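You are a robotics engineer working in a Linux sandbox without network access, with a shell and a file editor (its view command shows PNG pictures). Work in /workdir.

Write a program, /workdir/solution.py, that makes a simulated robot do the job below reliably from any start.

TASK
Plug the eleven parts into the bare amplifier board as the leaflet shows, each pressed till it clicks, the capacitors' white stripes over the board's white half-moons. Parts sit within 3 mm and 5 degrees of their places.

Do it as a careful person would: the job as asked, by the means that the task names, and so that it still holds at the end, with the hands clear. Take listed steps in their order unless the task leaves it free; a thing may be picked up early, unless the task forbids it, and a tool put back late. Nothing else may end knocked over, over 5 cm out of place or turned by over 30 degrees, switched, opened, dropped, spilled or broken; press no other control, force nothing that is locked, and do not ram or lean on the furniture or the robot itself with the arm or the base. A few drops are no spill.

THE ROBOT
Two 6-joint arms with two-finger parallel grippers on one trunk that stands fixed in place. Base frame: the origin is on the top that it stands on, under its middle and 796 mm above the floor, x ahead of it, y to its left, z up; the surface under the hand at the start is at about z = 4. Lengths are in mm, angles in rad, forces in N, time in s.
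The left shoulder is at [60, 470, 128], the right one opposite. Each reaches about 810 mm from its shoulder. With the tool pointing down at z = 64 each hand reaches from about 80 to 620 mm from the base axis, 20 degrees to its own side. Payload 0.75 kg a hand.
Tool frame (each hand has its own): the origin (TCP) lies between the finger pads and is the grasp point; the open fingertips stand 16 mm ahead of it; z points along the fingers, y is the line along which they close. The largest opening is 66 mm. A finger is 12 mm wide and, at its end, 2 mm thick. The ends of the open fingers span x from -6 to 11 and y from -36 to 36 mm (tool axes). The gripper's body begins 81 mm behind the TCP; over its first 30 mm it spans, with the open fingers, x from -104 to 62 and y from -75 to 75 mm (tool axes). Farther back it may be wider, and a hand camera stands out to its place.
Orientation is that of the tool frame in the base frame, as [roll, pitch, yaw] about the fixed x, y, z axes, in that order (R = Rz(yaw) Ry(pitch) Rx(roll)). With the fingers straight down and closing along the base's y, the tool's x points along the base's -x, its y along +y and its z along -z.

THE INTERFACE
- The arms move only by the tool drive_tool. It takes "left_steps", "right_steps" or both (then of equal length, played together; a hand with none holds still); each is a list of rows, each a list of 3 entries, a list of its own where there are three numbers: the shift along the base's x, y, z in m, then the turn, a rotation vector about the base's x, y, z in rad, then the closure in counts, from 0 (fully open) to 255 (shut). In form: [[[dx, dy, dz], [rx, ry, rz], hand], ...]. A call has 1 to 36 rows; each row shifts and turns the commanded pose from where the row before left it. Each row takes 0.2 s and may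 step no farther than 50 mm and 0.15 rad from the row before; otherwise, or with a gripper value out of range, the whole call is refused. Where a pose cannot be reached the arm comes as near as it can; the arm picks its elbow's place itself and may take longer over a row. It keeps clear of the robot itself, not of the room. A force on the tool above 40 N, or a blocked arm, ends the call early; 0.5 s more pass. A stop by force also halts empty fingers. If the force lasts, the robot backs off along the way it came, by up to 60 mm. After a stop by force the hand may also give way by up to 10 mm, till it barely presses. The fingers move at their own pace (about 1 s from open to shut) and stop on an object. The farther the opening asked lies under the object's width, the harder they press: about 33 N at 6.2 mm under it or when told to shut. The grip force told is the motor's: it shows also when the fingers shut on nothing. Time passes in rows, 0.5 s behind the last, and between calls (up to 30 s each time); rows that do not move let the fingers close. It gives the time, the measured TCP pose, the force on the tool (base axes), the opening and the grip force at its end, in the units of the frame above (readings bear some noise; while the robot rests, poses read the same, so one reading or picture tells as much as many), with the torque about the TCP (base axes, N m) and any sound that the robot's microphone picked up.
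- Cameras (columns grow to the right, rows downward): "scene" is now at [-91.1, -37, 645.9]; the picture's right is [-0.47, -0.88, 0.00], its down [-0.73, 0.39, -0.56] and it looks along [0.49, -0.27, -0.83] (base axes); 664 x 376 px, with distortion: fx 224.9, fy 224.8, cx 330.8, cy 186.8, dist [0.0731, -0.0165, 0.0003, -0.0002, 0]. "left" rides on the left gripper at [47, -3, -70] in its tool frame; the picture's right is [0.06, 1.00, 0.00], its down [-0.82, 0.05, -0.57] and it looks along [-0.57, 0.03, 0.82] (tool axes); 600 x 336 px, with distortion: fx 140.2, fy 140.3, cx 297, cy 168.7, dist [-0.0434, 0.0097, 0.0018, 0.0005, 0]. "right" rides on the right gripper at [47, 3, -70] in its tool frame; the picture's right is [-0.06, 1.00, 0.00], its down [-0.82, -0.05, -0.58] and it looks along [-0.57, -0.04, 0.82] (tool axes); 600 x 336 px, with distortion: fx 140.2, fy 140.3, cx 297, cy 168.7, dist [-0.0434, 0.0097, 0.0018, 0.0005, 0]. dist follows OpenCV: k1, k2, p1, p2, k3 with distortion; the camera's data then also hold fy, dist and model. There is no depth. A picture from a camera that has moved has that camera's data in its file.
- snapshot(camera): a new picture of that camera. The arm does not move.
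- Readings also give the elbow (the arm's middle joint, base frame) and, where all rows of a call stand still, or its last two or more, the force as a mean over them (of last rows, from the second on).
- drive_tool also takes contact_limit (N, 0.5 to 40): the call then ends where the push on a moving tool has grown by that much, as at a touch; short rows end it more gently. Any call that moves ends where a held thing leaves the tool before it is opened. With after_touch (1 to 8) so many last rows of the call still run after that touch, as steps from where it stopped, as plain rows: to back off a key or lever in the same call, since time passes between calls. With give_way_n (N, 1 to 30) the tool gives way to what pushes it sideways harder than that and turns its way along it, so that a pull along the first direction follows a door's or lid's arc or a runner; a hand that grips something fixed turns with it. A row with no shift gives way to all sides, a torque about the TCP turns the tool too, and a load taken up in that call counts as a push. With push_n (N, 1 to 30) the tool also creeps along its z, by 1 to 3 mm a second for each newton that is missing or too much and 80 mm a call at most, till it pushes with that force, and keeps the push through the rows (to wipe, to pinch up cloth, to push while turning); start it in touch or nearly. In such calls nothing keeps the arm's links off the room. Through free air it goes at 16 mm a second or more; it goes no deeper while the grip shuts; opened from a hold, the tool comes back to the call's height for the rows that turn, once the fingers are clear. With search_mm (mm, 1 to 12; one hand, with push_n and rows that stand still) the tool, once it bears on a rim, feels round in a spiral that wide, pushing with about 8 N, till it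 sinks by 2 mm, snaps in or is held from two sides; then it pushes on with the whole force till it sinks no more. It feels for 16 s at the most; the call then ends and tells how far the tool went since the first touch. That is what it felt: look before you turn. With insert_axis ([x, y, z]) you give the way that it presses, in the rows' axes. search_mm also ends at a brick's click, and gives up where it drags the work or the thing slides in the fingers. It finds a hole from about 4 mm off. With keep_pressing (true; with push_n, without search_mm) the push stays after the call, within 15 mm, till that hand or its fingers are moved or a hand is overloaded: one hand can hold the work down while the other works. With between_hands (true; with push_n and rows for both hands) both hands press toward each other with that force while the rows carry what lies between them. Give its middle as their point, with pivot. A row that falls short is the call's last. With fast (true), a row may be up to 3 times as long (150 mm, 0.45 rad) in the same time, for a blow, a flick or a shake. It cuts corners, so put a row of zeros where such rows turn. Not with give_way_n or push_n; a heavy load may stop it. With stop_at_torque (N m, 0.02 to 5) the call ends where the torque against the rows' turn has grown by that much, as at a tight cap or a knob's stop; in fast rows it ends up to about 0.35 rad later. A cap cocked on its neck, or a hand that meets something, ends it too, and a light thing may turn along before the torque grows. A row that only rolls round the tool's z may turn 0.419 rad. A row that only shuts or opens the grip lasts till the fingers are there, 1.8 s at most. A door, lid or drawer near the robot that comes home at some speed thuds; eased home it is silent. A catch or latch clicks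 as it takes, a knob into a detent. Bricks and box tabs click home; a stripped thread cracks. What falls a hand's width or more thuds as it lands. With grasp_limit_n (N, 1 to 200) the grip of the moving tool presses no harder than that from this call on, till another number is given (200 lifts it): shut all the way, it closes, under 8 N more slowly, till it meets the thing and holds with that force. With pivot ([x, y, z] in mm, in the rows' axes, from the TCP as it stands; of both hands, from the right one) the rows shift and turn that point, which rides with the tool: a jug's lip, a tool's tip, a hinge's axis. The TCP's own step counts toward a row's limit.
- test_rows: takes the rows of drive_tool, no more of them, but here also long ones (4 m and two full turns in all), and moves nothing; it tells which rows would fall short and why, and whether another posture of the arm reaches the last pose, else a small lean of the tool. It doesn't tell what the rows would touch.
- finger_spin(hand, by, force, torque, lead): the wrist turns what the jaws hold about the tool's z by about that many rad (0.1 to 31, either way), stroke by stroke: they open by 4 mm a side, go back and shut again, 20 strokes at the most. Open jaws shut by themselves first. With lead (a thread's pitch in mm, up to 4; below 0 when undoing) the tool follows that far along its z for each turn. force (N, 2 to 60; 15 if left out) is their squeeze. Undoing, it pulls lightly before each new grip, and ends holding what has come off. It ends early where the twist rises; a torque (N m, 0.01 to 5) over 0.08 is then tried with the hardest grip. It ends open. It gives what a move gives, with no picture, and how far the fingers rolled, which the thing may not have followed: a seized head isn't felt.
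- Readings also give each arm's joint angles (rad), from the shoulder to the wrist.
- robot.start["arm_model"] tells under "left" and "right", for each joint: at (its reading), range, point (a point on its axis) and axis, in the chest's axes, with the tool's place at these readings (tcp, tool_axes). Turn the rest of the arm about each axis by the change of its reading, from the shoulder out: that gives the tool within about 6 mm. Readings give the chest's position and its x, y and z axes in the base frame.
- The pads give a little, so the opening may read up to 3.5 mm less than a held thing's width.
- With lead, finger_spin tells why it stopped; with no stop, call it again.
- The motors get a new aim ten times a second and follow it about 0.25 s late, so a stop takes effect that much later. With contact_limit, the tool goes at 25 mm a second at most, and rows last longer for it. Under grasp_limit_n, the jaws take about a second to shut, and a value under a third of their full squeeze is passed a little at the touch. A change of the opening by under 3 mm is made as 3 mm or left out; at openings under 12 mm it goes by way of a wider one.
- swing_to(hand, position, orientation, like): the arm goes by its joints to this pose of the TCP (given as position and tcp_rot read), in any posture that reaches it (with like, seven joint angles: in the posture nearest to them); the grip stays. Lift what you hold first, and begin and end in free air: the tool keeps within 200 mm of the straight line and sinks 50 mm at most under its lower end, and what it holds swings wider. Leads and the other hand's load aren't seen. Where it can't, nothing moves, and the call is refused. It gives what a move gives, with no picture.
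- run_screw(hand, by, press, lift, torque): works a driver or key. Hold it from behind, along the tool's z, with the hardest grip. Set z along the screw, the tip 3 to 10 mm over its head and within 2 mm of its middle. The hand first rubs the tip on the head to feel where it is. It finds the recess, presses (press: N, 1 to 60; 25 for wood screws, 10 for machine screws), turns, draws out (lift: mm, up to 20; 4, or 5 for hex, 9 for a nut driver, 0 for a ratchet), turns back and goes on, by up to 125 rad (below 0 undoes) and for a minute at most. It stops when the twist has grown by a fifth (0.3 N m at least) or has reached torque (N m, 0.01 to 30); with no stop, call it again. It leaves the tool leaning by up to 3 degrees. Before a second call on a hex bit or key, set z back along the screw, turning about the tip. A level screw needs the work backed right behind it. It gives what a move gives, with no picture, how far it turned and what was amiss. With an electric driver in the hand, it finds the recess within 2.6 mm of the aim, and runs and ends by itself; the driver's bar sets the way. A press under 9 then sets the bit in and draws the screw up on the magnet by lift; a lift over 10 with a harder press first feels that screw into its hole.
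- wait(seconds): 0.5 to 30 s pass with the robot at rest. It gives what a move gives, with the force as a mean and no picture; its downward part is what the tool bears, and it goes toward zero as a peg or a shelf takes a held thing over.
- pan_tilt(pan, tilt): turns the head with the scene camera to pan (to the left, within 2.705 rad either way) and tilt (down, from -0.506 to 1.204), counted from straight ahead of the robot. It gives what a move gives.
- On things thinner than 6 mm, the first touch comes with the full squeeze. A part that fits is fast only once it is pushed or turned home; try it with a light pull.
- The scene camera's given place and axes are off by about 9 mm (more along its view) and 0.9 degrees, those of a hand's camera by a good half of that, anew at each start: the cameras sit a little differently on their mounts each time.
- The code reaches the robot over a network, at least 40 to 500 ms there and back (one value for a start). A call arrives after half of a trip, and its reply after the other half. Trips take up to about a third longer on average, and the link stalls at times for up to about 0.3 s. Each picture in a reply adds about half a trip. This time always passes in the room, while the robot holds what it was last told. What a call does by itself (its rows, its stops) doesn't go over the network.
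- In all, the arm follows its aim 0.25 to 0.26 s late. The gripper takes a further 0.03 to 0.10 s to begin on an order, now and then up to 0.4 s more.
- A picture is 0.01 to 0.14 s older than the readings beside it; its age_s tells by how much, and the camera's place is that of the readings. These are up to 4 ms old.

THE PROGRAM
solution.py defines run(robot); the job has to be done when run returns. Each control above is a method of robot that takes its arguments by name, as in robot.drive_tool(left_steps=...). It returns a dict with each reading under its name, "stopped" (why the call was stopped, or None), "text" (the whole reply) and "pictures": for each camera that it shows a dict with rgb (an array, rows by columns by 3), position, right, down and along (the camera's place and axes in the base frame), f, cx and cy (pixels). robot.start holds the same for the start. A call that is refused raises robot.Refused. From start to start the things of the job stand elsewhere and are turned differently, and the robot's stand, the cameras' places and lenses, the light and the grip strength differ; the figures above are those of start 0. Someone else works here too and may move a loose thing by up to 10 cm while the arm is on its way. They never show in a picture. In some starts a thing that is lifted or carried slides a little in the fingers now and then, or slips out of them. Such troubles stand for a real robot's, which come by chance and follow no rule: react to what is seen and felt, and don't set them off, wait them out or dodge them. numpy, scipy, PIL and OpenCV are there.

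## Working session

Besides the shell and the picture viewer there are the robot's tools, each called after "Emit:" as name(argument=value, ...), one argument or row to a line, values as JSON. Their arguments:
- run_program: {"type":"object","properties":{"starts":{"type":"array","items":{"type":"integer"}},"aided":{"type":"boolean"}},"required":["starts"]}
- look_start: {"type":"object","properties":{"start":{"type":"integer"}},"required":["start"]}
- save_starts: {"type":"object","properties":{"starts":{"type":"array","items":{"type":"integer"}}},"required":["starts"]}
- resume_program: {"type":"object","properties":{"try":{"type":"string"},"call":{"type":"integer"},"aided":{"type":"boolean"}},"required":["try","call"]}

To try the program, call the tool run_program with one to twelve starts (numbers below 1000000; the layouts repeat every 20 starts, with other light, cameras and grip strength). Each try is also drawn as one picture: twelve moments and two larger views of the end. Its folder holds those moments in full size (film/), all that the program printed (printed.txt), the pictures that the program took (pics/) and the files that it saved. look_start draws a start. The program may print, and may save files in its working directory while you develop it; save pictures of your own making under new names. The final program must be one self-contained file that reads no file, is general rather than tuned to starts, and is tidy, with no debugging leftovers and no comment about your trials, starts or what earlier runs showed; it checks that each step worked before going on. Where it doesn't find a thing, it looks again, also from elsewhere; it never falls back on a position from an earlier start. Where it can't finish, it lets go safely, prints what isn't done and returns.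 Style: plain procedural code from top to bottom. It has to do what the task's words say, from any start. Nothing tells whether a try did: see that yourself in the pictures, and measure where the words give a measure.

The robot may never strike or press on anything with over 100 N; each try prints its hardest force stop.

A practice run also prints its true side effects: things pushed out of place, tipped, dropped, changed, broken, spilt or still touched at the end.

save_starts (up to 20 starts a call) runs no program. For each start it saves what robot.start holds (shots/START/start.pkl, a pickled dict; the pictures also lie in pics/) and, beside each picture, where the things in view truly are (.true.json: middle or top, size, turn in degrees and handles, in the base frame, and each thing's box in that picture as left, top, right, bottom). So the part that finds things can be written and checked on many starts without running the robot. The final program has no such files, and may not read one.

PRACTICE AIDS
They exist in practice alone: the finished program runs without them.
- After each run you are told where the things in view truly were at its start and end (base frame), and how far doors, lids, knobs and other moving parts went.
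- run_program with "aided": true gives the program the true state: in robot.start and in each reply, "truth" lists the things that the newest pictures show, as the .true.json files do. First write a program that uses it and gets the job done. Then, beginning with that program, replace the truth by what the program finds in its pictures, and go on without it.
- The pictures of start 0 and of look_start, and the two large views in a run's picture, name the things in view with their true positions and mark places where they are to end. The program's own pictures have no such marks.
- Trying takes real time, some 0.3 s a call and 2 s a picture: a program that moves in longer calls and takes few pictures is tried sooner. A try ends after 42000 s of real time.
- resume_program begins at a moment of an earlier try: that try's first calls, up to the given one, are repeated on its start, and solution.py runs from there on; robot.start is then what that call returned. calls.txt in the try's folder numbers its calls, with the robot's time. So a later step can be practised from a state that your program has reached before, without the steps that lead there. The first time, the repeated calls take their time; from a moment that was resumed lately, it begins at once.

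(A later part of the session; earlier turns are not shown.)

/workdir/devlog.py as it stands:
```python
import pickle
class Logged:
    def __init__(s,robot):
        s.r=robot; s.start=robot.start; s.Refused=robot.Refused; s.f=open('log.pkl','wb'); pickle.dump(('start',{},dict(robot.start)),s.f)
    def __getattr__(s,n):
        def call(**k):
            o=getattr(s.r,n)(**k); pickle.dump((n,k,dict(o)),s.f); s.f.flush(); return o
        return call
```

```bash
cd /workdir && ls && wc -l src/*.py && cat build.sh
```

```text
brd.py
build.sh
crop.py
devlog.py
dv.py
e2.py
e3.py
e4.py
exp1.py
exp2.py
exp_head.py
kin.py
mover.py
obs.pkl
pics
runs
shots
solution.py
src
start0
t1.py
t10.py
t11.py
t12.py
t2.py
t3.py
t4.py
t5.py
t6.py
t7.py
t8.py
t9.py
ts.pkl
v
  194 src/10_base.py
  178 src/20_move.py
  344 src/30_see.py
  716 total
#!/bin/bash
# usage: build.sh [extra files]  (dev build)
cd /workdir; cat src/[0-8]*.py devlog.py "$@" > solution.py; python -m pyflakes solution.py 2>/dev/null; python -c "import solution"
```

```bash
cd /workdir && cat src/10_base.py src/20_move.py
```

```text
"""Plugs the eleven parts into the amplifier board, in the order of the leaflet.

Lengths are in mm, poses are 4x4 matrices, and the world frame is the robot's base frame.
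"""
import heapq
import itertools

import cv2
import numpy as np
from scipy.ndimage import map_coordinates
from scipy.spatial.transform import Rotation

HANDS = ('left', 'right')
ARM = {'left': {}, 'right': {}}
WORLD = {}


# ---------------------------------------------------------------- geometry

def pose(position=(0, 0, 0), turn=(0, 0, 0)):
    """The pose with this position and rotation vector."""
    matrix = np.eye(4)
    matrix[:3, :3] = cv2.Rodrigues(np.array(turn, float))[0]
    matrix[:3, 3] = position
    return matrix


def shift(x=0.0, y=0.0, z=0.0):
    matrix = np.eye(4)
    matrix[:3, 3] = x, y, z
    return matrix


def turn(axis, degrees):
    return pose(turn=np.eye(3)['xyz'.index(axis)] * np.radians(degrees))


def inverse(matrix):
    result = np.eye(4)
    result[:3, :3] = matrix[:3, :3].T
    result[:3, 3] = -matrix[:3, :3].T @ matrix[:3, 3]
    return result


def twist(matrix):
    """Position and rotation vector of a pose."""
    return np.r_[matrix[:3, 3], Rotation.from_matrix(matrix[:3, :3]).as_rotvec()]


def nudge(values):
    return pose(values[:3], values[3:6])


def apply(matrix, points):
    return np.asarray(points, float) @ matrix[:3, :3].T + matrix[:3, 3]


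def blend(first, second, share):
    """The pose this share of the way from the first to the second."""
    return first @ nudge(twist(inverse(first) @ second) * share)


def heading(matrix):
    return np.degrees(np.arctan2(matrix[1, 0], matrix[0, 0]))


def corners(xs, ys, zs):
    return np.array(list(itertools.product(xs, ys, zs)), float)


def fit(residuals, start, rounds):
    """Gauss-Newton on unknowns that are scaled to about one."""
    values = np.array(start, float)
    for _ in range(rounds):
        misfit = residuals(values)
        slopes = np.array([residuals(values + step) - misfit for step in np.eye(len(values)) * 1e-3]).T * 1e3
        weights = 1 / np.sqrt(1 + (misfit / 3) ** 2)
        values -= np.linalg.lstsq(slopes * weights[:, None], misfit * weights, rcond=None)[0]
    return values


# ---------------------------------------------------------------- the arms' kinematics

SIDE = {'left': 1, 'right': -1}
DOWN = turn('y', 180)
JOINT_AXES = (2, 1, 1, 2, 1, 2)
LINKS = np.array([[0, 0, 0], [0, 0, 0], [59.55, 0, 300], [0, 0, 200], [0, 0, 100], [0, 0, 95]])
TOOL_LENGTH = 104.7
JOINT_LOW = np.array([-2.9, -1.7, 0.42, -2.9, 0.2, -2.9])
JOINT_HIGH = np.array([2.9, 1.15, 2.9, 2.9, 2.12, 2.9])
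JOINT_PLAY = np.array([2.5, 11.5, 8, 3.5, 3.5, 3.5]) / 1000
# Expected size of an arm's errors: joint zeros, shoulder pose, finger pose, and sag of the two wrist joints.
ARM_ERRORS = np.r_[[0.025] * 6, [2.0] * 3, [0.005] * 3, [0.7] * 3, [0.005] * 3, [0.004] * 2]


def shoulder(hand):
    return shift(60, 470 * SIDE[hand], 128)


def forward(hand, joints):
    """The tool's pose as the motors read it."""
    matrix = shoulder(hand)
    for link, axis, angle in zip(LINKS, JOINT_AXES, joints):
        step = shift(*link)
        a, b = (axis + 1) % 3, (axis + 2) % 3
        step[a, a] = step[b, b] = np.cos(angle)
        step[b, a] = np.sin(angle)
        step[a, b] = -step[b, a]
        matrix = matrix @ step
    return matrix @ shift(z=TOOL_LENGTH)


def backward(hand, poses):
    """The joint angles (elbow up) for one pose or an array of poses; NaN out of reach."""
    wrist = poses[..., :3, 3] - (LINKS[5, 2] + TOOL_LENGTH) * poses[..., :3, 2] - shoulder(hand)[:3, 3]
    upper, lower = np.linalg.norm(LINKS[2]), LINKS[3, 2] + LINKS[4, 2]
    kink = np.arctan2(LINKS[2, 0], LINKS[2, 2])
    span = np.linalg.norm(wrist, axis=-1)
    span = np.where((span < upper + lower) & (span > 50), span, np.nan)
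    waist = np.arctan2(wrist[..., 1], wrist[..., 0])
    lift = np.arccos(wrist[..., 2] / span) - np.arccos((upper**2 + span**2 - lower**2) / (2 * upper * span)) - kink
    elbow = np.arccos((span**2 - upper**2 - lower**2) / (2 * upper * lower)) + kink
    cw, sw, cp, sp = np.cos(waist), np.sin(waist), np.cos(lift + elbow), np.sin(lift + elbow)
    forearm = np.stack([np.stack([cw * cp, sw * cp, -sp], -1), np.stack([-sw, cw, 0 * sw], -1),
                        np.stack([cw * sp, sw * sp, cp], -1)], -2)
    m = forearm @ poses[..., :3, :3]
    return np.stack([waist, lift, elbow, np.arctan2(m[..., 1, 2], m[..., 0, 2]),
                     np.arccos(np.clip(m[..., 2, 2], -1, 1)), np.arctan2(m[..., 2, 1], -m[..., 2, 0])], -1)


def sag(joints, errors):
    """How far the joints truly stand from their readings."""
    pitch, roll, bend = joints[..., 1] + joints[..., 2], joints[..., 3], joints[..., 4]
    result = np.zeros(joints.shape) + errors[:6]
    result[..., 3] -= errors[18] * np.sin(pitch) * np.sin(roll) * np.sin(bend)
    result[..., 4] += errors[19] * (np.sin(pitch) * np.cos(roll) * np.cos(bend) + np.cos(pitch) * np.sin(bend))
    return result


def mounting(hand, errors):
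    return shoulder(hand) @ nudge(errors[6:12]) @ inverse(shoulder(hand))


def tool_pose(hand, joints=None, errors=None):
    """Where the fingers truly are."""
    joints = ARM[hand]['joints'] if joints is None else joints
    errors = ARM[hand]['errors'] if errors is None else errors
    return mounting(hand, errors) @ forward(hand, joints + sag(joints, errors)) @ nudge(errors[12:18])


def joints_for(hand, poses):
    """The readings at which the fingers truly have these poses."""
    errors = ARM[hand]['errors']
    joints = backward(hand, inverse(mounting(hand, errors)) @ poses @ inverse(nudge(errors[12:18])))
    return joints - sag(joints, errors)


def reachable(joints, margin=0.0):
    return np.all((joints > JOINT_LOW + margin) & (joints < JOINT_HIGH - margin), axis=-1)


# ---------------------------------------------------------------- the gripper's shape

TIP = np.array([3.4, 0, 16])
WIDEST = 66.0
# Sections through one finger: z, x from and to, and y from and to (counted from half the opening).
FINGER = np.array([[16, -1.4, 8.2, 0, 2.1], [-22, -15.4, 16.1, 4, 18.3], [-45, -24, 26, 6.3, 29], [-60, -30, 27, 7, 33]])
# Boxes round the rail, the mount on the far side, the camera and the wrist.
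GRIPPER_BOXES = (((-32, 32), (-77, 77), (-110, -78)), ((-106, -30), (-27, 27), (-135, -100)),
                 ((34, 65), (-16, 16), (-94, -63)), ((-40, 40), (-42, 42), (-230, -110)))


def finger_section(section, opening, side):
    z, x0, x1, y0, y1 = section
    return corners((x0, x1), (side * (opening / 2 + y0), side * (opening / 2 + y1)), [z])


def finger_points(opening):
    """Points on the surface of both fingers."""
    points = []
    for z in (16, 13, 10, 6, 1, -5, -13, -22, -33, -45, -60):
        x0, x1, y0, y1 = (np.interp(-z, -FINGER[:, 0], FINGER[:, k]) for k in range(1, 5))
        ys = opening / 2 + np.array([y0, y1])
        points.append(corners(np.linspace(x0, x1, 3 if z > 0 else 4), np.r_[ys, -ys], [z]))
    return np.concatenate(points)


def body_points():
    grids = [[np.linspace(low, high, 2 + int((high - low) / step)) for (low, high), step in zip(box, (20, 20, 70))]
             for box in GRIPPER_BOXES]
    return np.concatenate([corners(*grid) for grid in grids])


BODY_POINTS = body_points()


# ---------------------------------------------------------------- moving

def read(reply):
    """Takes over the readings of a reply."""
    for hand in HANDS:
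        matrix = pose(reply[hand + '_position'], Rotation.from_euler('xyz', reply[hand + '_tcp_rot']).as_rotvec())
        ARM[hand].update(joints=backward(hand, matrix), opening=reply[hand + '_opening'],
                         force=np.array(reply.get(hand + '_mean force', reply[hand + '_force'])))
    return reply


def drive(hand, aims, speed=40.0, rest=0, **options):
    """Sends the motors' aim through these joint angles, at so many mm a row, and rests for some rows."""
    arm = ARM[hand]
    rows, last = [], forward(hand, arm['aim'])
    for aim in aims:
        change = aim - arm['aim']
        length = np.linalg.norm(forward(hand, aim)[:3, 3] - last[:3, 3])
        count = int(max(length / speed, np.linalg.norm(change) / min(0.12, speed / 200))) + 1
        while True:
            poses = [last] + [forward(hand, arm['aim'] + change * (k + 1) / count) for k in range(count)]
            steps = [(b[:3, 3] - a[:3, 3], twist(b @ inverse(a))[3:]) for a, b in zip(poses, poses[1:])]
            if all(np.linalg.norm(move) < 49 and np.linalg.norm(spin) < 0.147 for move, spin in steps):
                break
            count += 1
        rows += [[(move / 1000).tolist(), spin.tolist(), arm['closure']] for move, spin in steps]
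        arm['aim'], last = aim, poses[-1]
    rows += [[[0, 0, 0], [0, 0, 0], arm['closure']]] * rest
    for first in range(0, len(rows), 36):
        reply = read(WORLD['robot'].drive_tool(**{hand + '_steps': rows[first:first + 36]}, **options))
        if reply['stopped']:
            arm['aim'] = arm['joints'].copy()
            arm['lead'] = np.zeros(6)
            break
    return reply


def follow(hand, path, speed=40.0, rest=1, **options):
    """Takes the joints through a path. The aim runs ahead of each joint by the play that its friction leaves."""
    arm = ARM[hand]
    aims, last, moved = [], arm['joints'], np.zeros(6, bool)
    for joints in path:
        change = joints - last
        moving = np.abs(change) > 0.0004
        lead = np.where(moving, np.sign(change) * JOINT_PLAY, arm['lead'])
        if np.abs(lead - arm['lead']).max() > 0.01 and speed < 30:
            aims.append(last + lead + arm['bias'])
        aims.append(joints + lead + arm['bias'])
        arm['lead'], last = lead, joints
        moved = np.abs(change) > 0.02 if len(path) == 1 else moved | (np.abs(change) > 0.02)
    reply = drive(hand, aims, speed, rest, **options)
    if not reply['stopped']:
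        arm['bias'] = arm['bias'] + np.clip(last - arm['joints'], -0.03, 0.03) * np.where(moved, 0.7, 0.4)
    return reply


def line(hand, goal, start=None):
    """Joint angles along the straight way to a pose."""
    start = tool_pose(hand) if start is None else start
    step = twist(inverse(start) @ goal)
    count = int(max(np.linalg.norm(step[:3]) / 20, np.linalg.norm(step[3:]) / 0.1)) + 1
    return joints_for(hand, np.array([blend(start, goal, (k + 1) / count) for k in range(count)]))


def inch(hand, change, speed=20.0, rest=0):
    """Turns some joints a little and leaves the aim of the others alone."""
    arm = ARM[hand]
    moving = np.abs(change) > 0.0007
    lead = np.where(moving, np.sign(change) * JOINT_PLAY, arm['lead'])
    aim = arm['aim'] + change * moving + lead - arm['lead']
    arm['lead'] = lead
    return drive(hand, [aim], speed, rest)


def jacobian(hand, point):
    """How a point of the tool moves, and how the tool turns, with each joint."""
    joints, tool = ARM[hand]['joints'], tool_pose(hand)
    moved = [tool_pose(hand, joints + step) for step in np.eye(6) * 1e-4]
    return np.array([np.r_[apply(other, point) - apply(tool, point), twist(other @ inverse(tool))[3:]]
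                     for other in moved]).T * 1e4


def landing(hand, goal, point):
    """The turns of the shoulder and the wrist's joints that bring a point of the tool, and its yaw, to a pose."""
    tool, change = tool_pose(hand), np.zeros(6)
    miss = np.r_[apply(goal, point) - apply(tool, point), twist(goal @ inverse(tool))[5]]
    change[[1, 3, 4, 5]] = np.linalg.solve(jacobian(hand, point)[np.ix_([0, 1, 2, 5], [1, 3, 4, 5])], miss)
    return change


def trim(hand, goal, point, tolerance):
    """Corrects with the wrist, which has least play, till lowering the shoulder alone would reach the pose."""
    for _ in range(6):
        change = landing(hand, goal, point) * [0, 0, 0, 1, 1, 1]
        miss = jacobian(hand, point) @ change
        if np.hypot(*miss[:2]) < tolerance and abs(miss[5]) < 0.012:
            return
        change[5] *= abs(miss[5]) > 0.004
        inch(hand, np.clip(change, -0.05, 0.05) * 0.9)


def set_opening(hand, opening, **options):
    ARM[hand]['closure'] = int(round(np.clip(255 * (1 - opening / WIDEST), 0, 255)))
    return drive(hand, [], rest=1, **options)


# ---------------------------------------------------------------- keeping clear

CELL = 1.5
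MAP_ORIGIN = np.array([0.0, -660.0])
MAP_SHAPE = (440, 880)


def cells(points):
    return (np.asarray(points)[..., :2] - MAP_ORIGIN) / CELL


def raise_map(heights, points):
    """Enters a convex thing into a height map."""
    outline = cv2.convexHull(np.round(cells(points)[:, ::-1] * 16).astype(np.int32))
    mask = cv2.fillConvexPoly(np.zeros(MAP_SHAPE, np.uint8), outline, 1, shift=4) > 0
    heights[mask] = np.maximum(heights[mask], points[:, 2].max())


def headroom(heights, poses, points):
    """The least height of the points over the map, for one pose or an array of poses."""
    world = (poses[..., :3, :3] @ points.T + poses[..., :3, 3:]).astype(np.float32)
    rows = np.clip((world[..., 0, :] - MAP_ORIGIN[0]) / CELL + 0.5, 0, MAP_SHAPE[0] - 1).astype(int)
    columns = np.clip((world[..., 1, :] - MAP_ORIGIN[1]) / CELL + 0.5, 0, MAP_SHAPE[1] - 1).astype(int)
    return (world[..., 2, :] - heights[rows, columns]).min(-1)


def widened(heights, margin):
    size = 2 * int(round(margin / CELL)) + 1
    return cv2.dilate(heights, cv2.getStructuringElement(cv2.MORPH_ELLIPSE, (size, size)))


def hand_points(hand):
    """Points on the gripper and on what it holds."""
    points = [finger_points(ARM[hand]['opening']), BODY_POINTS]
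    part = ARM[hand]['held']
    if part is not None:
        points.append(apply(part['in hand'], part['shape']['hull']))
    return np.concatenate(points)


def route(hand, goal):
    """A path of joint angles to a pose that keeps well above everything, or None."""
    heights, points = widened(height_map(), 10), hand_points(hand)
    start, best = tool_pose(hand), None
    for rise, back in ((0, 0), (25, 0), (50, 0), (80, 0), (50, 50), (80, 50), (80, 110), (130, 110)):
        level = min(start[2, 3], goal[2, 3]) + rise
        raised = [shift(-back, 0, max(0, level - end[2, 3])) @ end for end in (start, goal)]
        stops = [joints_for(hand, end) for end in raised]
        if not reachable(np.array(stops)).all():
            continue
        count = int(np.abs(stops[1] - stops[0]).max() / 0.04) + 2
        between = np.array([tool_pose(hand, joints) for joints in np.linspace(*stops, count)])
        room = headroom(heights, between, points).min()
        path = list(line(hand, raised[0])) if np.abs(raised[0] - start).max() > 1 else []
        path += [stops[1]] + (list(line(hand, goal, raised[1])) if np.abs(raised[1] - goal).max() > 1 else [])
        if np.isfinite(path).all() and (best is None or room > best[0]):
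            best = room, path
            if room > 12:
                break
    return best[1] if best is not None and best[0] > 4 else None


def travel(hand, goal, speed=40.0):
    """Goes to a pose through free air; tells whether it got there."""
    path = route(hand, goal)
    return path is not None and not follow(hand, path, speed, rest=2)['stopped']


def park(hand):
    return travel(hand, shift(210, 350 * SIDE[hand], 230) @ DOWN)
```

```bash
cd /workdir && cat src/30_see.py exp_head.py devlog.py dv.py
```

```text
# ---------------------------------------------------------------- cameras

CAMERA_MOUNTS = {'left': pose((47.5, -3.1, -70.7), (-0.4899, -0.4615, 1.4593)),
                 'right': pose((47.5, 2.5, -69.2), (-0.4687, -0.4981, 1.5741))}
MOUNT_ERRORS = np.array([3.5, 3.5, 6, 0.008, 0.008, 0.008])


def project(view, points, camera=None):
    """The pixels (column, row) at which a view shows points."""
    camera = view['camera'] if camera is None else camera
    local = (points - camera[:3, 3]) @ camera[:3, :3]
    depth = np.maximum(local[..., 2], 1e-3)
    x, y = local[..., 0] / depth, local[..., 1] / depth
    k1, k2, p1, p2, k3 = view['dist']
    r2 = np.minimum(x * x + y * y, 9 if view['hand'] else 3.5)
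    scale = 1 + r2 * (k1 + r2 * (k2 + r2 * k3))
    return np.stack([view['f'] * (x * scale + 2 * p1 * x * y + p2 * (r2 + 2 * x * x)) + view['cx'],
                     view['fy'] * (y * scale + p1 * (r2 + 2 * y * y) + 2 * p2 * x * y) + view['cy']], -1)


def pixel_rays(view):
    """The direction that each pixel of a hand's camera looks in, in the camera's axes."""
    arm = ARM[view['hand']]
    if 'rays' not in arm:
        rows, columns = np.indices(view['rgb'].shape[:2])
        lens = np.array([[view['f'], 0, view['cx']], [0, view['fy'], view['cy']], [0, 0, 1]])
        flat = cv2.undistortPointsIter(np.stack([columns, rows], -1).reshape(-1, 1, 2).astype(float), lens,
                                       np.array(view['dist']), None, None, (cv2.TERM_CRITERIA_COUNT, 40, 0))
        arm['rays'] = np.dstack([flat.reshape(*rows.shape, 2), np.ones(rows.shape)]).astype(np.float32)
    return arm['rays']


def cover(view, points, camera=None):
    """The pixels that a convex thing covers."""
    camera = view['camera'] if camera is None else camera
    mask = np.zeros(view['rgb'].shape[:2], np.uint8)
    local = apply(inverse(camera), points)
    if local[:, 2].min() > 3:
        ring = points[cv2.convexHull((local[:, :2] / local[:, 2:]).astype(np.float32), returnPoints=False)[:, 0]]
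        outline = np.concatenate([np.linspace(a, b, 8) for a, b in zip(ring, np.roll(ring, -1, 0))])
        cv2.fillPoly(mask, [np.round(np.clip(project(view, outline, camera), -2000, 2000) * 8).astype(np.int32)], 1, shift=3)
    return mask > 0


def grown(mask, pixels):
    return cv2.dilate(mask.astype(np.uint8), cv2.getStructuringElement(cv2.MORPH_ELLIPSE, (2 * pixels + 1,) * 2)) > 0


def unhidden(view):
    """The pixels of a hand's picture that its own gripper leaves free."""
    hidden = pixel_rays(view)[..., 1] > 1.05
    for side in (1, -1):
        sections = [finger_section(section, view['opening'], side) for section in FINGER]
        for near, far in zip(sections, sections[1:]):
            hidden = hidden | cover(view, np.r_[near, far], ARM[view['hand']]['eye'])
        tip = project(view, sections[1][0], ARM[view['hand']]['eye']).astype(int)
        hidden[tip[1]:, slice(tip[0] + 25, None) if side > 0 else slice(0, max(tip[0] - 25, 0))] = True
    return ~grown(hidden, 2)


def place_view(view):
    """Works out where a hand's picture was taken from, by the present calibration."""
    view['tool'] = tool_pose(view['hand'], view['joints'])
    view['camera'] = view['tool'] @ ARM[view['hand']]['eye']
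    view['free'] = unhidden(view)
    return view


def look(name):
    """Takes a picture with a hand's camera or the scene camera."""
    picture = WORLD['robot'].snapshot(camera=name)['pictures'][name]
    view = {key: picture[key] for key in ('rgb', 'f', 'fy', 'cx', 'cy', 'dist')}
    if name in HANDS:
        return place_view(dict(view, hand=name, joints=ARM[name]['joints'].copy(), opening=ARM[name]['opening']))
    axes = Rotation.from_matrix(np.c_[picture['right'], picture['down'], picture['along']])
    return dict(view, hand=None, camera=pose(picture['position'], axes.as_rotvec()),
                free=np.ones(picture['rgb'].shape[:2], bool))


def sample(view, points, image=None):
    """The colours at a grid of points, and which of these points the view shows."""
    pixels = project(view, points).astype(np.float32)
    colours = cv2.remap(view['rgb'] if image is None else image, pixels[..., 0], pixels[..., 1], cv2.INTER_LINEAR)
    shown = cv2.remap(view['free'].astype(np.uint8), pixels[..., 0], pixels[..., 1], cv2.INTER_NEAREST) > 0
    return colours.astype(np.float32), shown


def plane(frame, xs, ys):
    """A grid of points in the x-y plane of a frame."""
    return apply(frame, corners(xs, ys, [0])).reshape(len(xs), len(ys), 3)


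def aimed(hand, point, distance, attitude, drop):
    """The tool's pose with this attitude whose camera has a point so many degrees below the fingertips."""
    sight = apply(attitude @ ARM[hand]['eye'] @ turn('x', drop), [0, 0, distance]) - attitude[:3, 3]
    result = attitude.copy()
    result[:3, 3] = point - sight
    return result


# ---------------------------------------------------------------- where each camera sits on its hand

FINGER_EDGES = (((-22, 5.8, -40), (-2.2, 0.3, 13.8), 20), ((0.5, 0.1, 16), (6.3, 0.1, 16), 5),
                ((8.6, 2.9, 14.2), (14.9, 15.9, -16.4), 14))


def find_edges(image, pixels, normals, reach):
    """Moves pixels along their normals onto the step from dark to bright; tells where the step is clean."""
    offsets = np.arange(-reach - 4, reach + 4.01, 0.25)
    probes = pixels[:, None] + normals[:, None] * offsets[:, None]
    levels = map_coordinates(image, [probes[..., 1], probes[..., 0]], order=1, mode='nearest')
    steepest = ((levels[:, 8:] - levels[:, :-8]) * (levels[:, :-8] < 110))[:, 12:-12].argmax(1) + 16
    steps = np.take_along_axis(levels, steepest[:, None] + np.arange(-12, 13), 1)
    dark, bright = steps[:, :3].mean(1), steps[:, -3:].mean(1)
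    found = offsets[steepest] + 3.125 - (steps - dark[:, None]).sum(1) / np.maximum(bright - dark, 1) / 4
    return pixels + normals * found[:, None], (bright - dark > 60) & (np.diff(steps).min(1) > -2.5)


def calibrate_eye(hand, views):
    """Finds the camera's pose on the hand from the outline of the fingers; tells whether they were seen well."""
    values = np.zeros(6)
    points = np.concatenate([np.linspace(a, b, count) for a, b, count in FINGER_EDGES])
    along = np.concatenate([np.tile(np.subtract(b, a), (count, 1)) for a, b, count in FINGER_EDGES])

    def eye(unknowns):
        return CAMERA_MOUNTS[hand] @ nudge(unknowns * MOUNT_ERRORS)

    def residuals(unknowns):
        return np.concatenate([((project(view, edge, eye(unknowns)) - pixels) * normals).sum(1) / 0.15
                               for view, edge, pixels, normals in found] + [unknowns])

    for reach in (24, 16, 8, 4, 2):
        found = []
        for view, side in itertools.product(views, (1, -1)):
            edge = (points + [0, view['opening'] / 2, 0]) * [1, side, 1]
            pixels = project(view, edge, eye(values))
            tangents = project(view, edge + along * [1, side, 1] * 1e-3, eye(values)) - pixels
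            normals = side * tangents[:, ::-1] * [1, -1] / np.linalg.norm(tangents, axis=1)[:, None]
            pixels, clean = find_edges(view['rgb'].max(2).astype(np.float32), pixels, normals, reach)
            found.append((view, edge[clean], pixels[clean], normals[clean]))
        values = fit(residuals, values, 6)
    ARM[hand]['eye'] = eye(values)
    return np.sum(np.abs(residuals(values)) < 2.5) > 70


# ---------------------------------------------------------------- the board

# The board's frame lies in the middle of its top, with x toward the leaflet and y to the left.
BOARD_TOP = 25.0
BOARD_SIZE = (55, 84)
# Kind of part, the middle of its place, the distance of its two holes, and the printed outline's size along x and y.
SITES = (('terminal', -36, -20, 15, 14.7, 26.8), ('terminal', -36, -64, 15, 14.7, 26.8),
         ('relay', -36, 62, 13, 18.2, 21.7), ('relay', -36, 22, 13, 18.2, 21.7),
         ('film capacitor', 0, 10, 17.5, 14.7, 26), ('choke', 0, 58, 8, 19.7, 19.7),
         ('blue capacitor', 0, -46, 7, 19.8, 19.8),
         ('cooler', 36, -66, 11, 24.9, 19.8), ('transformer', 36, 58, 20, 27, 33),
         ('tall capacitor', 36, 10, 10, 24.8, 24.8), ('tall capacitor', 36, -28, 10, 24.8, 24.8))
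STRIPED = ('blue capacitor', 'tall capacitor')
PRINT_CELL = 0.2


def board_print():
    """How white each spot of the board is, from -60 to 60 in x and from -90 to 90 in y."""
    xs, ys = np.meshgrid(np.arange(-60, 60.01, PRINT_CELL), np.arange(-90, 90.01, PRINT_CELL), indexing='ij')
    white = np.zeros(xs.shape)

    def inside(distance):
        return np.clip(0.5 - distance / PRINT_CELL, 0, 1)

    for kind, x, y, spacing, depth, width in SITES:
        dx, dy = xs - x, ys - y
        rim = np.hypot(dx, dy) - width / 2 if depth == width else np.maximum(abs(dx) - depth / 2, abs(dy) - width / 2)
        white = np.maximum(white, inside(abs(rim) - 0.35))
        if kind in STRIPED:
            white = np.maximum(white, inside(np.maximum(rim, dy)))
        for radius, level in ((2.9, 0.6), (1.6, -0.15)):
            white += (level - white) * inside(np.hypot(dx, abs(dy) - spacing / 2) - radius)
    return cv2.GaussianBlur(white.astype(np.float32), (0, 0), 1.2)


BOARD_PRINT = board_print()


def greenness(colours):
    red, green, blue = np.moveaxis(colours, -1, 0)
    return np.clip((green - np.maximum(red, 0.85 * blue)) / (green + 10) * 8 - 1, -1, 1)


def spot_board(view, guess, reach, angles, scales, step):
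    """The board's pose near a guess, from its green face; also the picture's scale and the match, up to 1."""
    xs, ys = np.arange(-reach - 70, reach + 70.1, step), np.arange(-reach - 100, reach + 100.1, step)
    colours, shown = sample(view, plane(guess, xs, ys))
    seen = (greenness(colours) * shown).astype(np.float32)
    white = cv2.GaussianBlur(BOARD_PRINT, (0, 0), step / PRINT_CELL / 2)
    best = -1e9, guess, 1.0
    for angle, scale in itertools.product(angles, scales):
        grid = plane(turn('z', -angle), np.arange(-70, 70.1, step), np.arange(-100, 100.1, step)) / scale
        face = 1 - 3 * map_coordinates(white, [(grid[..., 0] + 60) / PRINT_CELL, (grid[..., 1] + 90) / PRINT_CELL], order=1)
        beyond = np.maximum(abs(grid[..., 0]) - BOARD_SIZE[0], abs(grid[..., 1]) - BOARD_SIZE[1])
        model = np.where(beyond < 0, np.maximum(face, -1), -1.0 * (beyond < 10)).astype(np.float32)
        scores = cv2.matchTemplate(seen, model, cv2.TM_CCORR) / np.sqrt(np.abs(model).sum() * 23000 / step**2)
        _, score, _, (column, row) = cv2.minMaxLoc(scores)
        if score > best[0]:
            best = score, guess @ shift(row * step - reach, column * step - reach) @ turn('z', angle), scale
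    return best[1], best[2], best[0]


def align_board(view, camera, usable, blurs):
    """Refines a camera's pose in the board's frame on the print. Gives the pose and its information, or None."""
    smooth = cv2.GaussianBlur(view['rgb'].astype(np.float32), (0, 0), 1.0)
    plain = ((smooth[..., 1] > 1.25 * smooth[..., 0]) | (smooth.min(2) > 90)).astype(np.uint8)
    usable = usable & ~grown(cv2.morphologyEx(plain, cv2.MORPH_CLOSE, np.ones((7, 7), np.uint8)) == 0, 2)
    left, top, width, height = cv2.boundingRect((cover(view, corners((-70, 70), (-100, 100), [0]), camera) & usable).astype(np.uint8))
    if width * height < 900:
        return None
    window = np.s_[top:top + height, left:left + width]
    rays, usable, red = pixel_rays(view)[window], usable[window], view['rgb'][window][..., 0].astype(np.float32)
    for blur in blurs:
        directions = rays @ camera[:3, :3].T.astype(np.float32)
        hits = (camera[:3, 3] - directions * camera[2, 3] / np.minimum(directions[..., 2:], -1e-3)).astype(np.float32)
        mask = usable & (abs(hits[..., 0]) < BOARD_SIZE[0] - 2) & (abs(hits[..., 1]) < BOARD_SIZE[1] - 2)
        if mask.sum() < 600:
            return None
        fine = cv2.resize((hits[..., :2] + np.float32([60, 90])) / np.float32(PRINT_CELL), None, fx=3, fy=3)
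        model = cv2.remap(BOARD_PRINT, fine[..., 1], fine[..., 0], cv2.INTER_LINEAR)
        model, image = cv2.GaussianBlur(cv2.resize(model, (width, height), interpolation=cv2.INTER_AREA), (0, 0), 0.8), red
        if blur:
            share = cv2.GaussianBlur(mask.astype(np.float32), (0, 0), blur) + 1e-6
            model, image = (cv2.GaussianBlur(layer * mask, (0, 0), blur) / share for layer in (model, red))
        points, slope = hits[mask].astype(float), np.stack(np.gradient(model)[::-1], -1)[mask]
        pixels = project(view, points, camera)
        terms = [model[mask], np.ones(len(points)), points[:, 0] / 50, points[:, 1] / 80]
        for step in np.diag([0.1] * 3 + [1e-3] * 3):
            terms.append(((pixels - project(view, points, camera @ nudge(step))) * slope).sum(1) / step.max())
        terms, weights = np.array(terms), np.ones(len(points))
        for _ in range(3):
            normal = (terms * weights) @ terms.T + np.diag([1e-6] * 4 + [1e-4] * 3 + [1] * 3)
            solution = np.linalg.solve(normal, (terms * weights) @ image[mask])
            misfit = image[mask] - solution @ terms
            weights = 1 / (1 + (misfit / (4 * np.median(abs(misfit)) + 3)) ** 2)
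        camera = camera @ nudge(solution[4:] / max(solution[0], 60))
    if np.corrcoef(model[mask], image[mask])[0, 1] < 0.75:
        return None
    spread = np.linalg.inv(normal)[4:, 4:] * (3.5 * misfit.std() / solution[0]) ** 2
    return camera, spread


def board_in_view(view, reach):
    """The camera's pose in the board's frame and its covariance, or None; the board is within reach of where expected."""
    usable = view['free'] & ~parts_mask(view)
    camera = inverse(WORLD['board']) @ view['camera']
    if reach > 4:
        found, scale, _ = spot_board(view, WORLD['board'], reach, (-8, -4, 0, 4, 8), (0.9, 0.95, 1, 1.05, 1.1), 2.0)
        camera = inverse(found) @ view['camera']
        camera[:3, 3] /= scale
    return align_board(view, camera, usable, (4, 3, 2, 2, 1.5, 1, 0.5, 0, 0) if reach > 4 else (2, 1, 0.5, 0, 0))


# ---------------------------------------------------------------- calibrating the arms on the board

# Yaw, pitch and roll of the hands, from straight down, for the pictures of the board.
CALIBRATION_ATTITUDES = {'right': ((0, -10, 0), (-10, -5, 28), (-40, 8, 0), (-85, -5, -10), (10, -30, -15), (50, 0, 0),
                                   (95, -30, 0), (150, 0, -25)),
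                         'left': ((-50, -35, 0), (-10, -10, -30), (25, -5, -35), (-85, -35, 0), (-130, -15, 30),
                                  (-170, 0, 35))}
BOARD_ERRORS = np.array([15, 15, 1.5, 0.04])


def attitude(yaw, pitch=0.0, roll=0.0):
    return turn('z', yaw) @ turn('y', pitch) @ turn('x', roll) @ DOWN


def solve_arms(sightings, rough):
    """Fits the board's pose and both arms' errors to the pictures of the board."""
    def board(unknowns):
        x, y, z, yaw = unknowns[:4] * BOARD_ERRORS
        return rough @ pose((x, y, z), (0, 0, yaw))

    def errors(unknowns, hand):
        return unknowns[4:].reshape(2, -1)[HANDS.index(hand)] * ARM_ERRORS

    def residuals(unknowns):
        misfits = [unknowns]
        for view, camera, whiten in sightings:
            hand = view['hand']
            expected = tool_pose(hand, view['joints'], errors(unknowns, hand)) @ ARM[hand]['eye']
            misfits.append(whiten @ twist(inverse(board(unknowns) @ camera) @ expected))
        return np.concatenate(misfits)

    values = fit(residuals, np.zeros(4 + 2 * len(ARM_ERRORS)), 4)
    WORLD['board'] = board(values)
    for hand in HANDS:
        ARM[hand]['errors'] = errors(values, hand)
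    return residuals(values)


def standpoint(hand, point, attitude_, nearest, drop, room=25.0):
    """The nearest pose with this attitude from which a hand sees a point, or None."""
    heights, points = widened(height_map(), 10), hand_points(hand)
    for distance in np.arange(nearest, nearest + 260, 15):
        goal = aimed(hand, point, distance, attitude_, drop)
        if reachable(joints_for(hand, goal), 0.05) and headroom(heights, goal, points) > room:
            return goal
    return None


def calibrate_hand(hand, sightings, rough):
    """Calibrates one camera on its fingers and one arm on the board. Gives the pictures, or None."""
    views = []
    for x, y in ((190, 130), (160, 60), (170, 220)):
        if travel(hand, shift(x, y * SIDE[hand], 140) @ attitude(0, 35)):
            for opening in (26, WIDEST):
                set_opening(hand, opening)
                views.append(look(hand))
            if calibrate_eye(hand, views[-2:]):
                break
    else:
        return None
    count = 0
    for angles in CALIBRATION_ATTITUDES[hand]:
        goal = standpoint(hand, WORLD['board'][:3, 3], attitude(*angles), 150 if count else 220, 28)
        if goal is None or not travel(hand, goal):
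            continue
        views.append(look(hand))
        found = board_in_view(views[-1], 24 if count else 60)
        if found is not None:
            whiten = np.linalg.cholesky(np.linalg.inv(found[1] + np.diag([0.15] * 3 + [0.0008] * 3) ** 2)).T
            sightings.append((views[-1], found[0], whiten))
            solve_arms(sightings, rough)
            count += 1
    return views if count >= 3 else None


def find_board():
    """The board's rough pose from the scene camera, or None."""
    for pan, tilt in ((-0.2, 0.95), (0.3, 0.9), (-0.7, 0.9)):
        read(WORLD['robot'].pan_tilt(pan=pan, tilt=tilt))
        view = look('scene')
        found, _, score = spot_board(view, shift(360, 0, BOARD_TOP), 330, range(-30, 31, 3), [1.0], 3.0)
        if score > 0.5:
            return found
    return None


def parts_mask(view):
    return np.zeros(view['free'].shape, bool)


def height_map():
    h = np.full(MAP_SHAPE, 0, np.float32)
    if 'board' in WORLD:
        grid = plane(inverse(WORLD['board']), np.arange(MAP_SHAPE[0]) * CELL, np.arange(MAP_SHAPE[1]) * CELL + MAP_ORIGIN[1])
        h[grid[..., 0] > -75] = 45
        h = np.maximum(h, np.minimum((grid[..., 0] - 75) * 2, 300)).astype(np.float32)
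    return h


def start_up(robot):
    WORLD.update(robot=robot)
    read(robot.start)
    for hand in HANDS:
        ARM[hand].update(errors=np.zeros(len(ARM_ERRORS)), eye=CAMERA_MOUNTS[hand], closure=0, held=None,
                         aim=ARM[hand]['joints'].copy(), lead=np.zeros(6), bias=np.zeros(6))



def say(tag, reply, hand='right'):
    t = reply['text']; extra = [l for l in t.split('\n') if not l.startswith(('left', 'right', 'chest', 'head', 'clock'))]
    T = inverse(WORLD['board']) @ tool_pose(hand)
    print(tag, round(reply['clock'], 1), 'tip', apply(T, TIP).round(1), 'F', ARM[hand]['force'], 'op', ARM[hand]['opening'], reply[hand + '_finger_force'], reply['stopped'], extra)


def miss(hand, goal):
    T = tool_pose(hand)
    return np.r_[apply(T, TIP) - apply(goal, TIP), np.degrees(twist(T @ inverse(goal))[3:])]


import pickle
class Logged:
    def __init__(s,robot):
        s.r=robot; s.start=robot.start; s.Refused=robot.Refused; s.f=open('log.pkl','wb'); pickle.dump(('start',{},dict(robot.start)),s.f)
    def __getattr__(s,n):
        def call(**k):
            o=getattr(s.r,n)(**k); pickle.dump((n,k,dict(o)),s.f); s.f.flush(); return o
        return call
import pickle, numpy as np, cv2
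from scipy.spatial.transform import Rotation as Rot
np.set_printoptions(precision=2,suppress=True,linewidth=200)
def load(run):
    L=[]
    with open(f'runs/{run}/log.pkl','rb') as f:
        while True:
            try: L.append(pickle.load(f))
            except EOFError: return L
def shots(L):
    out=[];last=None
    for i,(n,k,o) in enumerate(L):
        if 'left_position' in o: last=o
        if n=='snapshot':
            c=k['camera']; out.append(dict(i=i,hand=c,pic=o['pictures'][c],read=last))
    return out
def save(name,img,s=1):
    if s!=1: img=cv2.resize(img,None,fx=s,fy=s,interpolation=cv2.INTER_CUBIC)
    cv2.imwrite(f'v/{name}.png',np.clip(img,0,255).astype(np.uint8)[...,::-1] if img.ndim==3 else np.clip(img,0,255).astype(np.uint8))
def sheet(ims,cols):
    h=max(i.shape[0] for i in ims); w=max(i.shape[1] for i in ims); rows=(len(ims)+cols-1)//cols
    W=np.zeros((rows*h,cols*w,3),np.uint8)
    for k,i in enumerate(ims): W[k//cols*h:k//cols*h+i.shape[0],k%cols*w:k%cols*w+i.shape[1]]=np.clip(i,0,255)
    return W
def camT(pic):
    T=np.eye(4); T[:3,:3]=Rot.from_matrix(np.c_[pic['right'],pic['down'],pic['along']]).as_matrix(); T[:3,3]=pic['position']; return T
def toolT(r,h):
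    T=np.eye(4); T[:3,:3]=Rot.from_euler('xyz',r[h+'_tcp_rot']).as_matrix(); T[:3,3]=r[h+'_position']; return T
def proj(pic,T,P):
    Q=(P-T[:3,3])@T[:3,:3]; z=np.maximum(Q[...,2],1e-3); x=Q[...,0]/z; y=Q[...,1]/z
    k1,k2,p1,p2,k3=pic['dist']; r2=np.minimum(x*x+y*y,12); s=1+r2*(k1+r2*(k2+r2*k3))
    return np.stack([pic['f']*(x*s+2*p1*x*y+p2*(r2+2*x*x))+pic['cx'],pic['fy']*(y*s+p1*(r2+2*y*y)+2*p2*x*y)+pic['cy']],-1)
def ortho(pic,T,x0,x1,y0,y1,z,res):
    X,Y=np.meshgrid(np.arange(x1,x0,-res),np.arange(y1,y0,-res),indexing='ij')
    uv=proj(pic,T,np.stack([X,Y,X*0+z],-1)).astype(np.float32)
    return cv2.remap(pic['rgb'],uv[...,0],uv[...,1],cv2.INTER_CUBIC)
def se3(v):
    T=np.eye(4); T[:3,:3]=Rot.from_rotvec(v[3:6]).as_matrix(); T[:3,3]=v[:3]; return T
def v6(T): return np.r_[T[:3,3],Rot.from_matrix(T[:3,:3]).as_rotvec()]
```

```bash
cd /workdir && cat exp2.py && ls runs runs/008_start24 && ls v | head -100
```

```text
def run(robot):
    robot = Logged(robot)
    start_up(robot)
    np.set_printoptions(precision=2, suppress=True, linewidth=200)
    for hand in HANDS:
        goal = shift(210, 350 * SIDE[hand], 230) @ DOWN
        r = read(robot.swing_to(hand=hand, position=goal[:3, 3].tolist(), orientation=Rotation.from_matrix(goal[:3, :3]).as_euler('xyz').tolist()))
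        print(r['text'].split('clock')[0], r[hand + '_position'], r[hand + '_tcp_rot'])
        ARM[hand]['aim'] = backward(hand, goal)
    rough = WORLD['board'] = find_board()
    truth = robot.snapshot(camera='scene')['truth']
    parts = [t for t in truth if any(k in t['name'] for k in ('transformer', 'capacitor', 'cooling', 'choke', 'relay', 'terminal'))]
    tb = np.array([t for t in truth if 'bare' in t['name']][0]['centre'])
    print(len(parts))
    sightings, views = [], []
    for hand in ('right', 'left'):
        v = calibrate_hand(hand, sightings, rough)
        print(hand, len(sightings), twist(WORLD['board']), np.degrees(ARM[hand]['errors'][:6]), ARM[hand]['bias'] * 1000)
        views += [dict(x, tag='cal') for x in v]
        B = WORLD['board']
        for (x, y), a in {'right': (((0, -200), (0, -10, 0)), ((0, -200), (-70, -10, 0)), ((-110, -100), (40, -15, 0)), ((-90, 60), (70, -25, 0))),
                          'left': (((0, 200), (0, -10, 0)), ((0, 180), (-80, -15, 0)), ((-100, 200), (20, -5, 0)), ((-90, 110), (-60, -25, 0)))}[hand]:
            g = standpoint(hand, apply(B, (x, y, -10)), attitude(*a), 190, 25)
            if g is not None and travel(hand, g):
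                views.append(dict(look(hand), tag='survey'))
        for t in parts:
            c = np.array(t['centre']) - tb; c[2] = t['centre'][2] - 25; c = B[:3, 3] + c
            if (c[1] > B[1, 3]) != (hand == 'left'): continue
            if t['tilt'] < 5 and ('relay' in t['name'] or 'terminal' in t['name']) and hand == 'left': continue
            for a in ((0, -5, 0), (-85 * SIDE[hand], -15, 0)):
                g = standpoint(hand, c, attitude(*a), 115, 8, 14)
                if g is not None and travel(hand, g):
                    views.append(dict(look(hand), tag=t['name']))
        if hand == 'right':
            rng = np.random.default_rng(1)
            for k in range(6):
                g = shift(rng.uniform(290, 340), rng.uniform(-300, -60), 85) @ attitude(rng.choice([0, 90]), rng.choice([0, -30]))
                travel(hand, shift(z=30) @ g)
                follow(hand, line(hand, shift(z=4) @ g), 10)
                out = []
                for _ in range(5):
                    ch = landing(hand, g, TIP) * [0, 0, 0, 1, 1, 1]; m = jacobian(hand, TIP) @ ch
                    out.append(np.r_[m[:2], m[5] * 57].round(2).tolist())
                    ch[5] *= abs(m[5]) > 0.004
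                    if np.hypot(*m[:2]) < 0.25: break
                    inch(hand, ch * 0.9)
                inch(hand, landing(hand, g, TIP) * [0, 1, 0, 0, 0, 0], 3)
                print(out, '->', miss(hand, g))
            print('bias', ARM[hand]['bias'] * 1000)
            r = follow(hand, line(hand, shift(z=40) @ g), 10, contact_limit=0.5); print(r['stopped'])
            for z in (60, 30, 60, 30): follow(hand, line(hand, shift(z=z) @ g), 20); print('bias', ARM[hand]['bias'] * 1000)
        park(hand)
    solve_arms(sightings, rough)
    for v in views: v.pop('free')
    pickle.dump((ARM, {k: v for k, v in WORLD.items() if k != 'robot'}, views, truth), open('state.pkl', 'wb'))
runs:
002_start1
003_start12
004_start12
005_start11
005_start32
005_start4
006_start12
006_start2
006_start3
007_start12
008_start22
008_start24
008_start28
008_start31
008_start40
008_start43

runs/008_start24:
calls.txt
film
film.png
log.pkl
pics
printed.txt
solution.py
state.pkl
a.png
b.png
c.png
```

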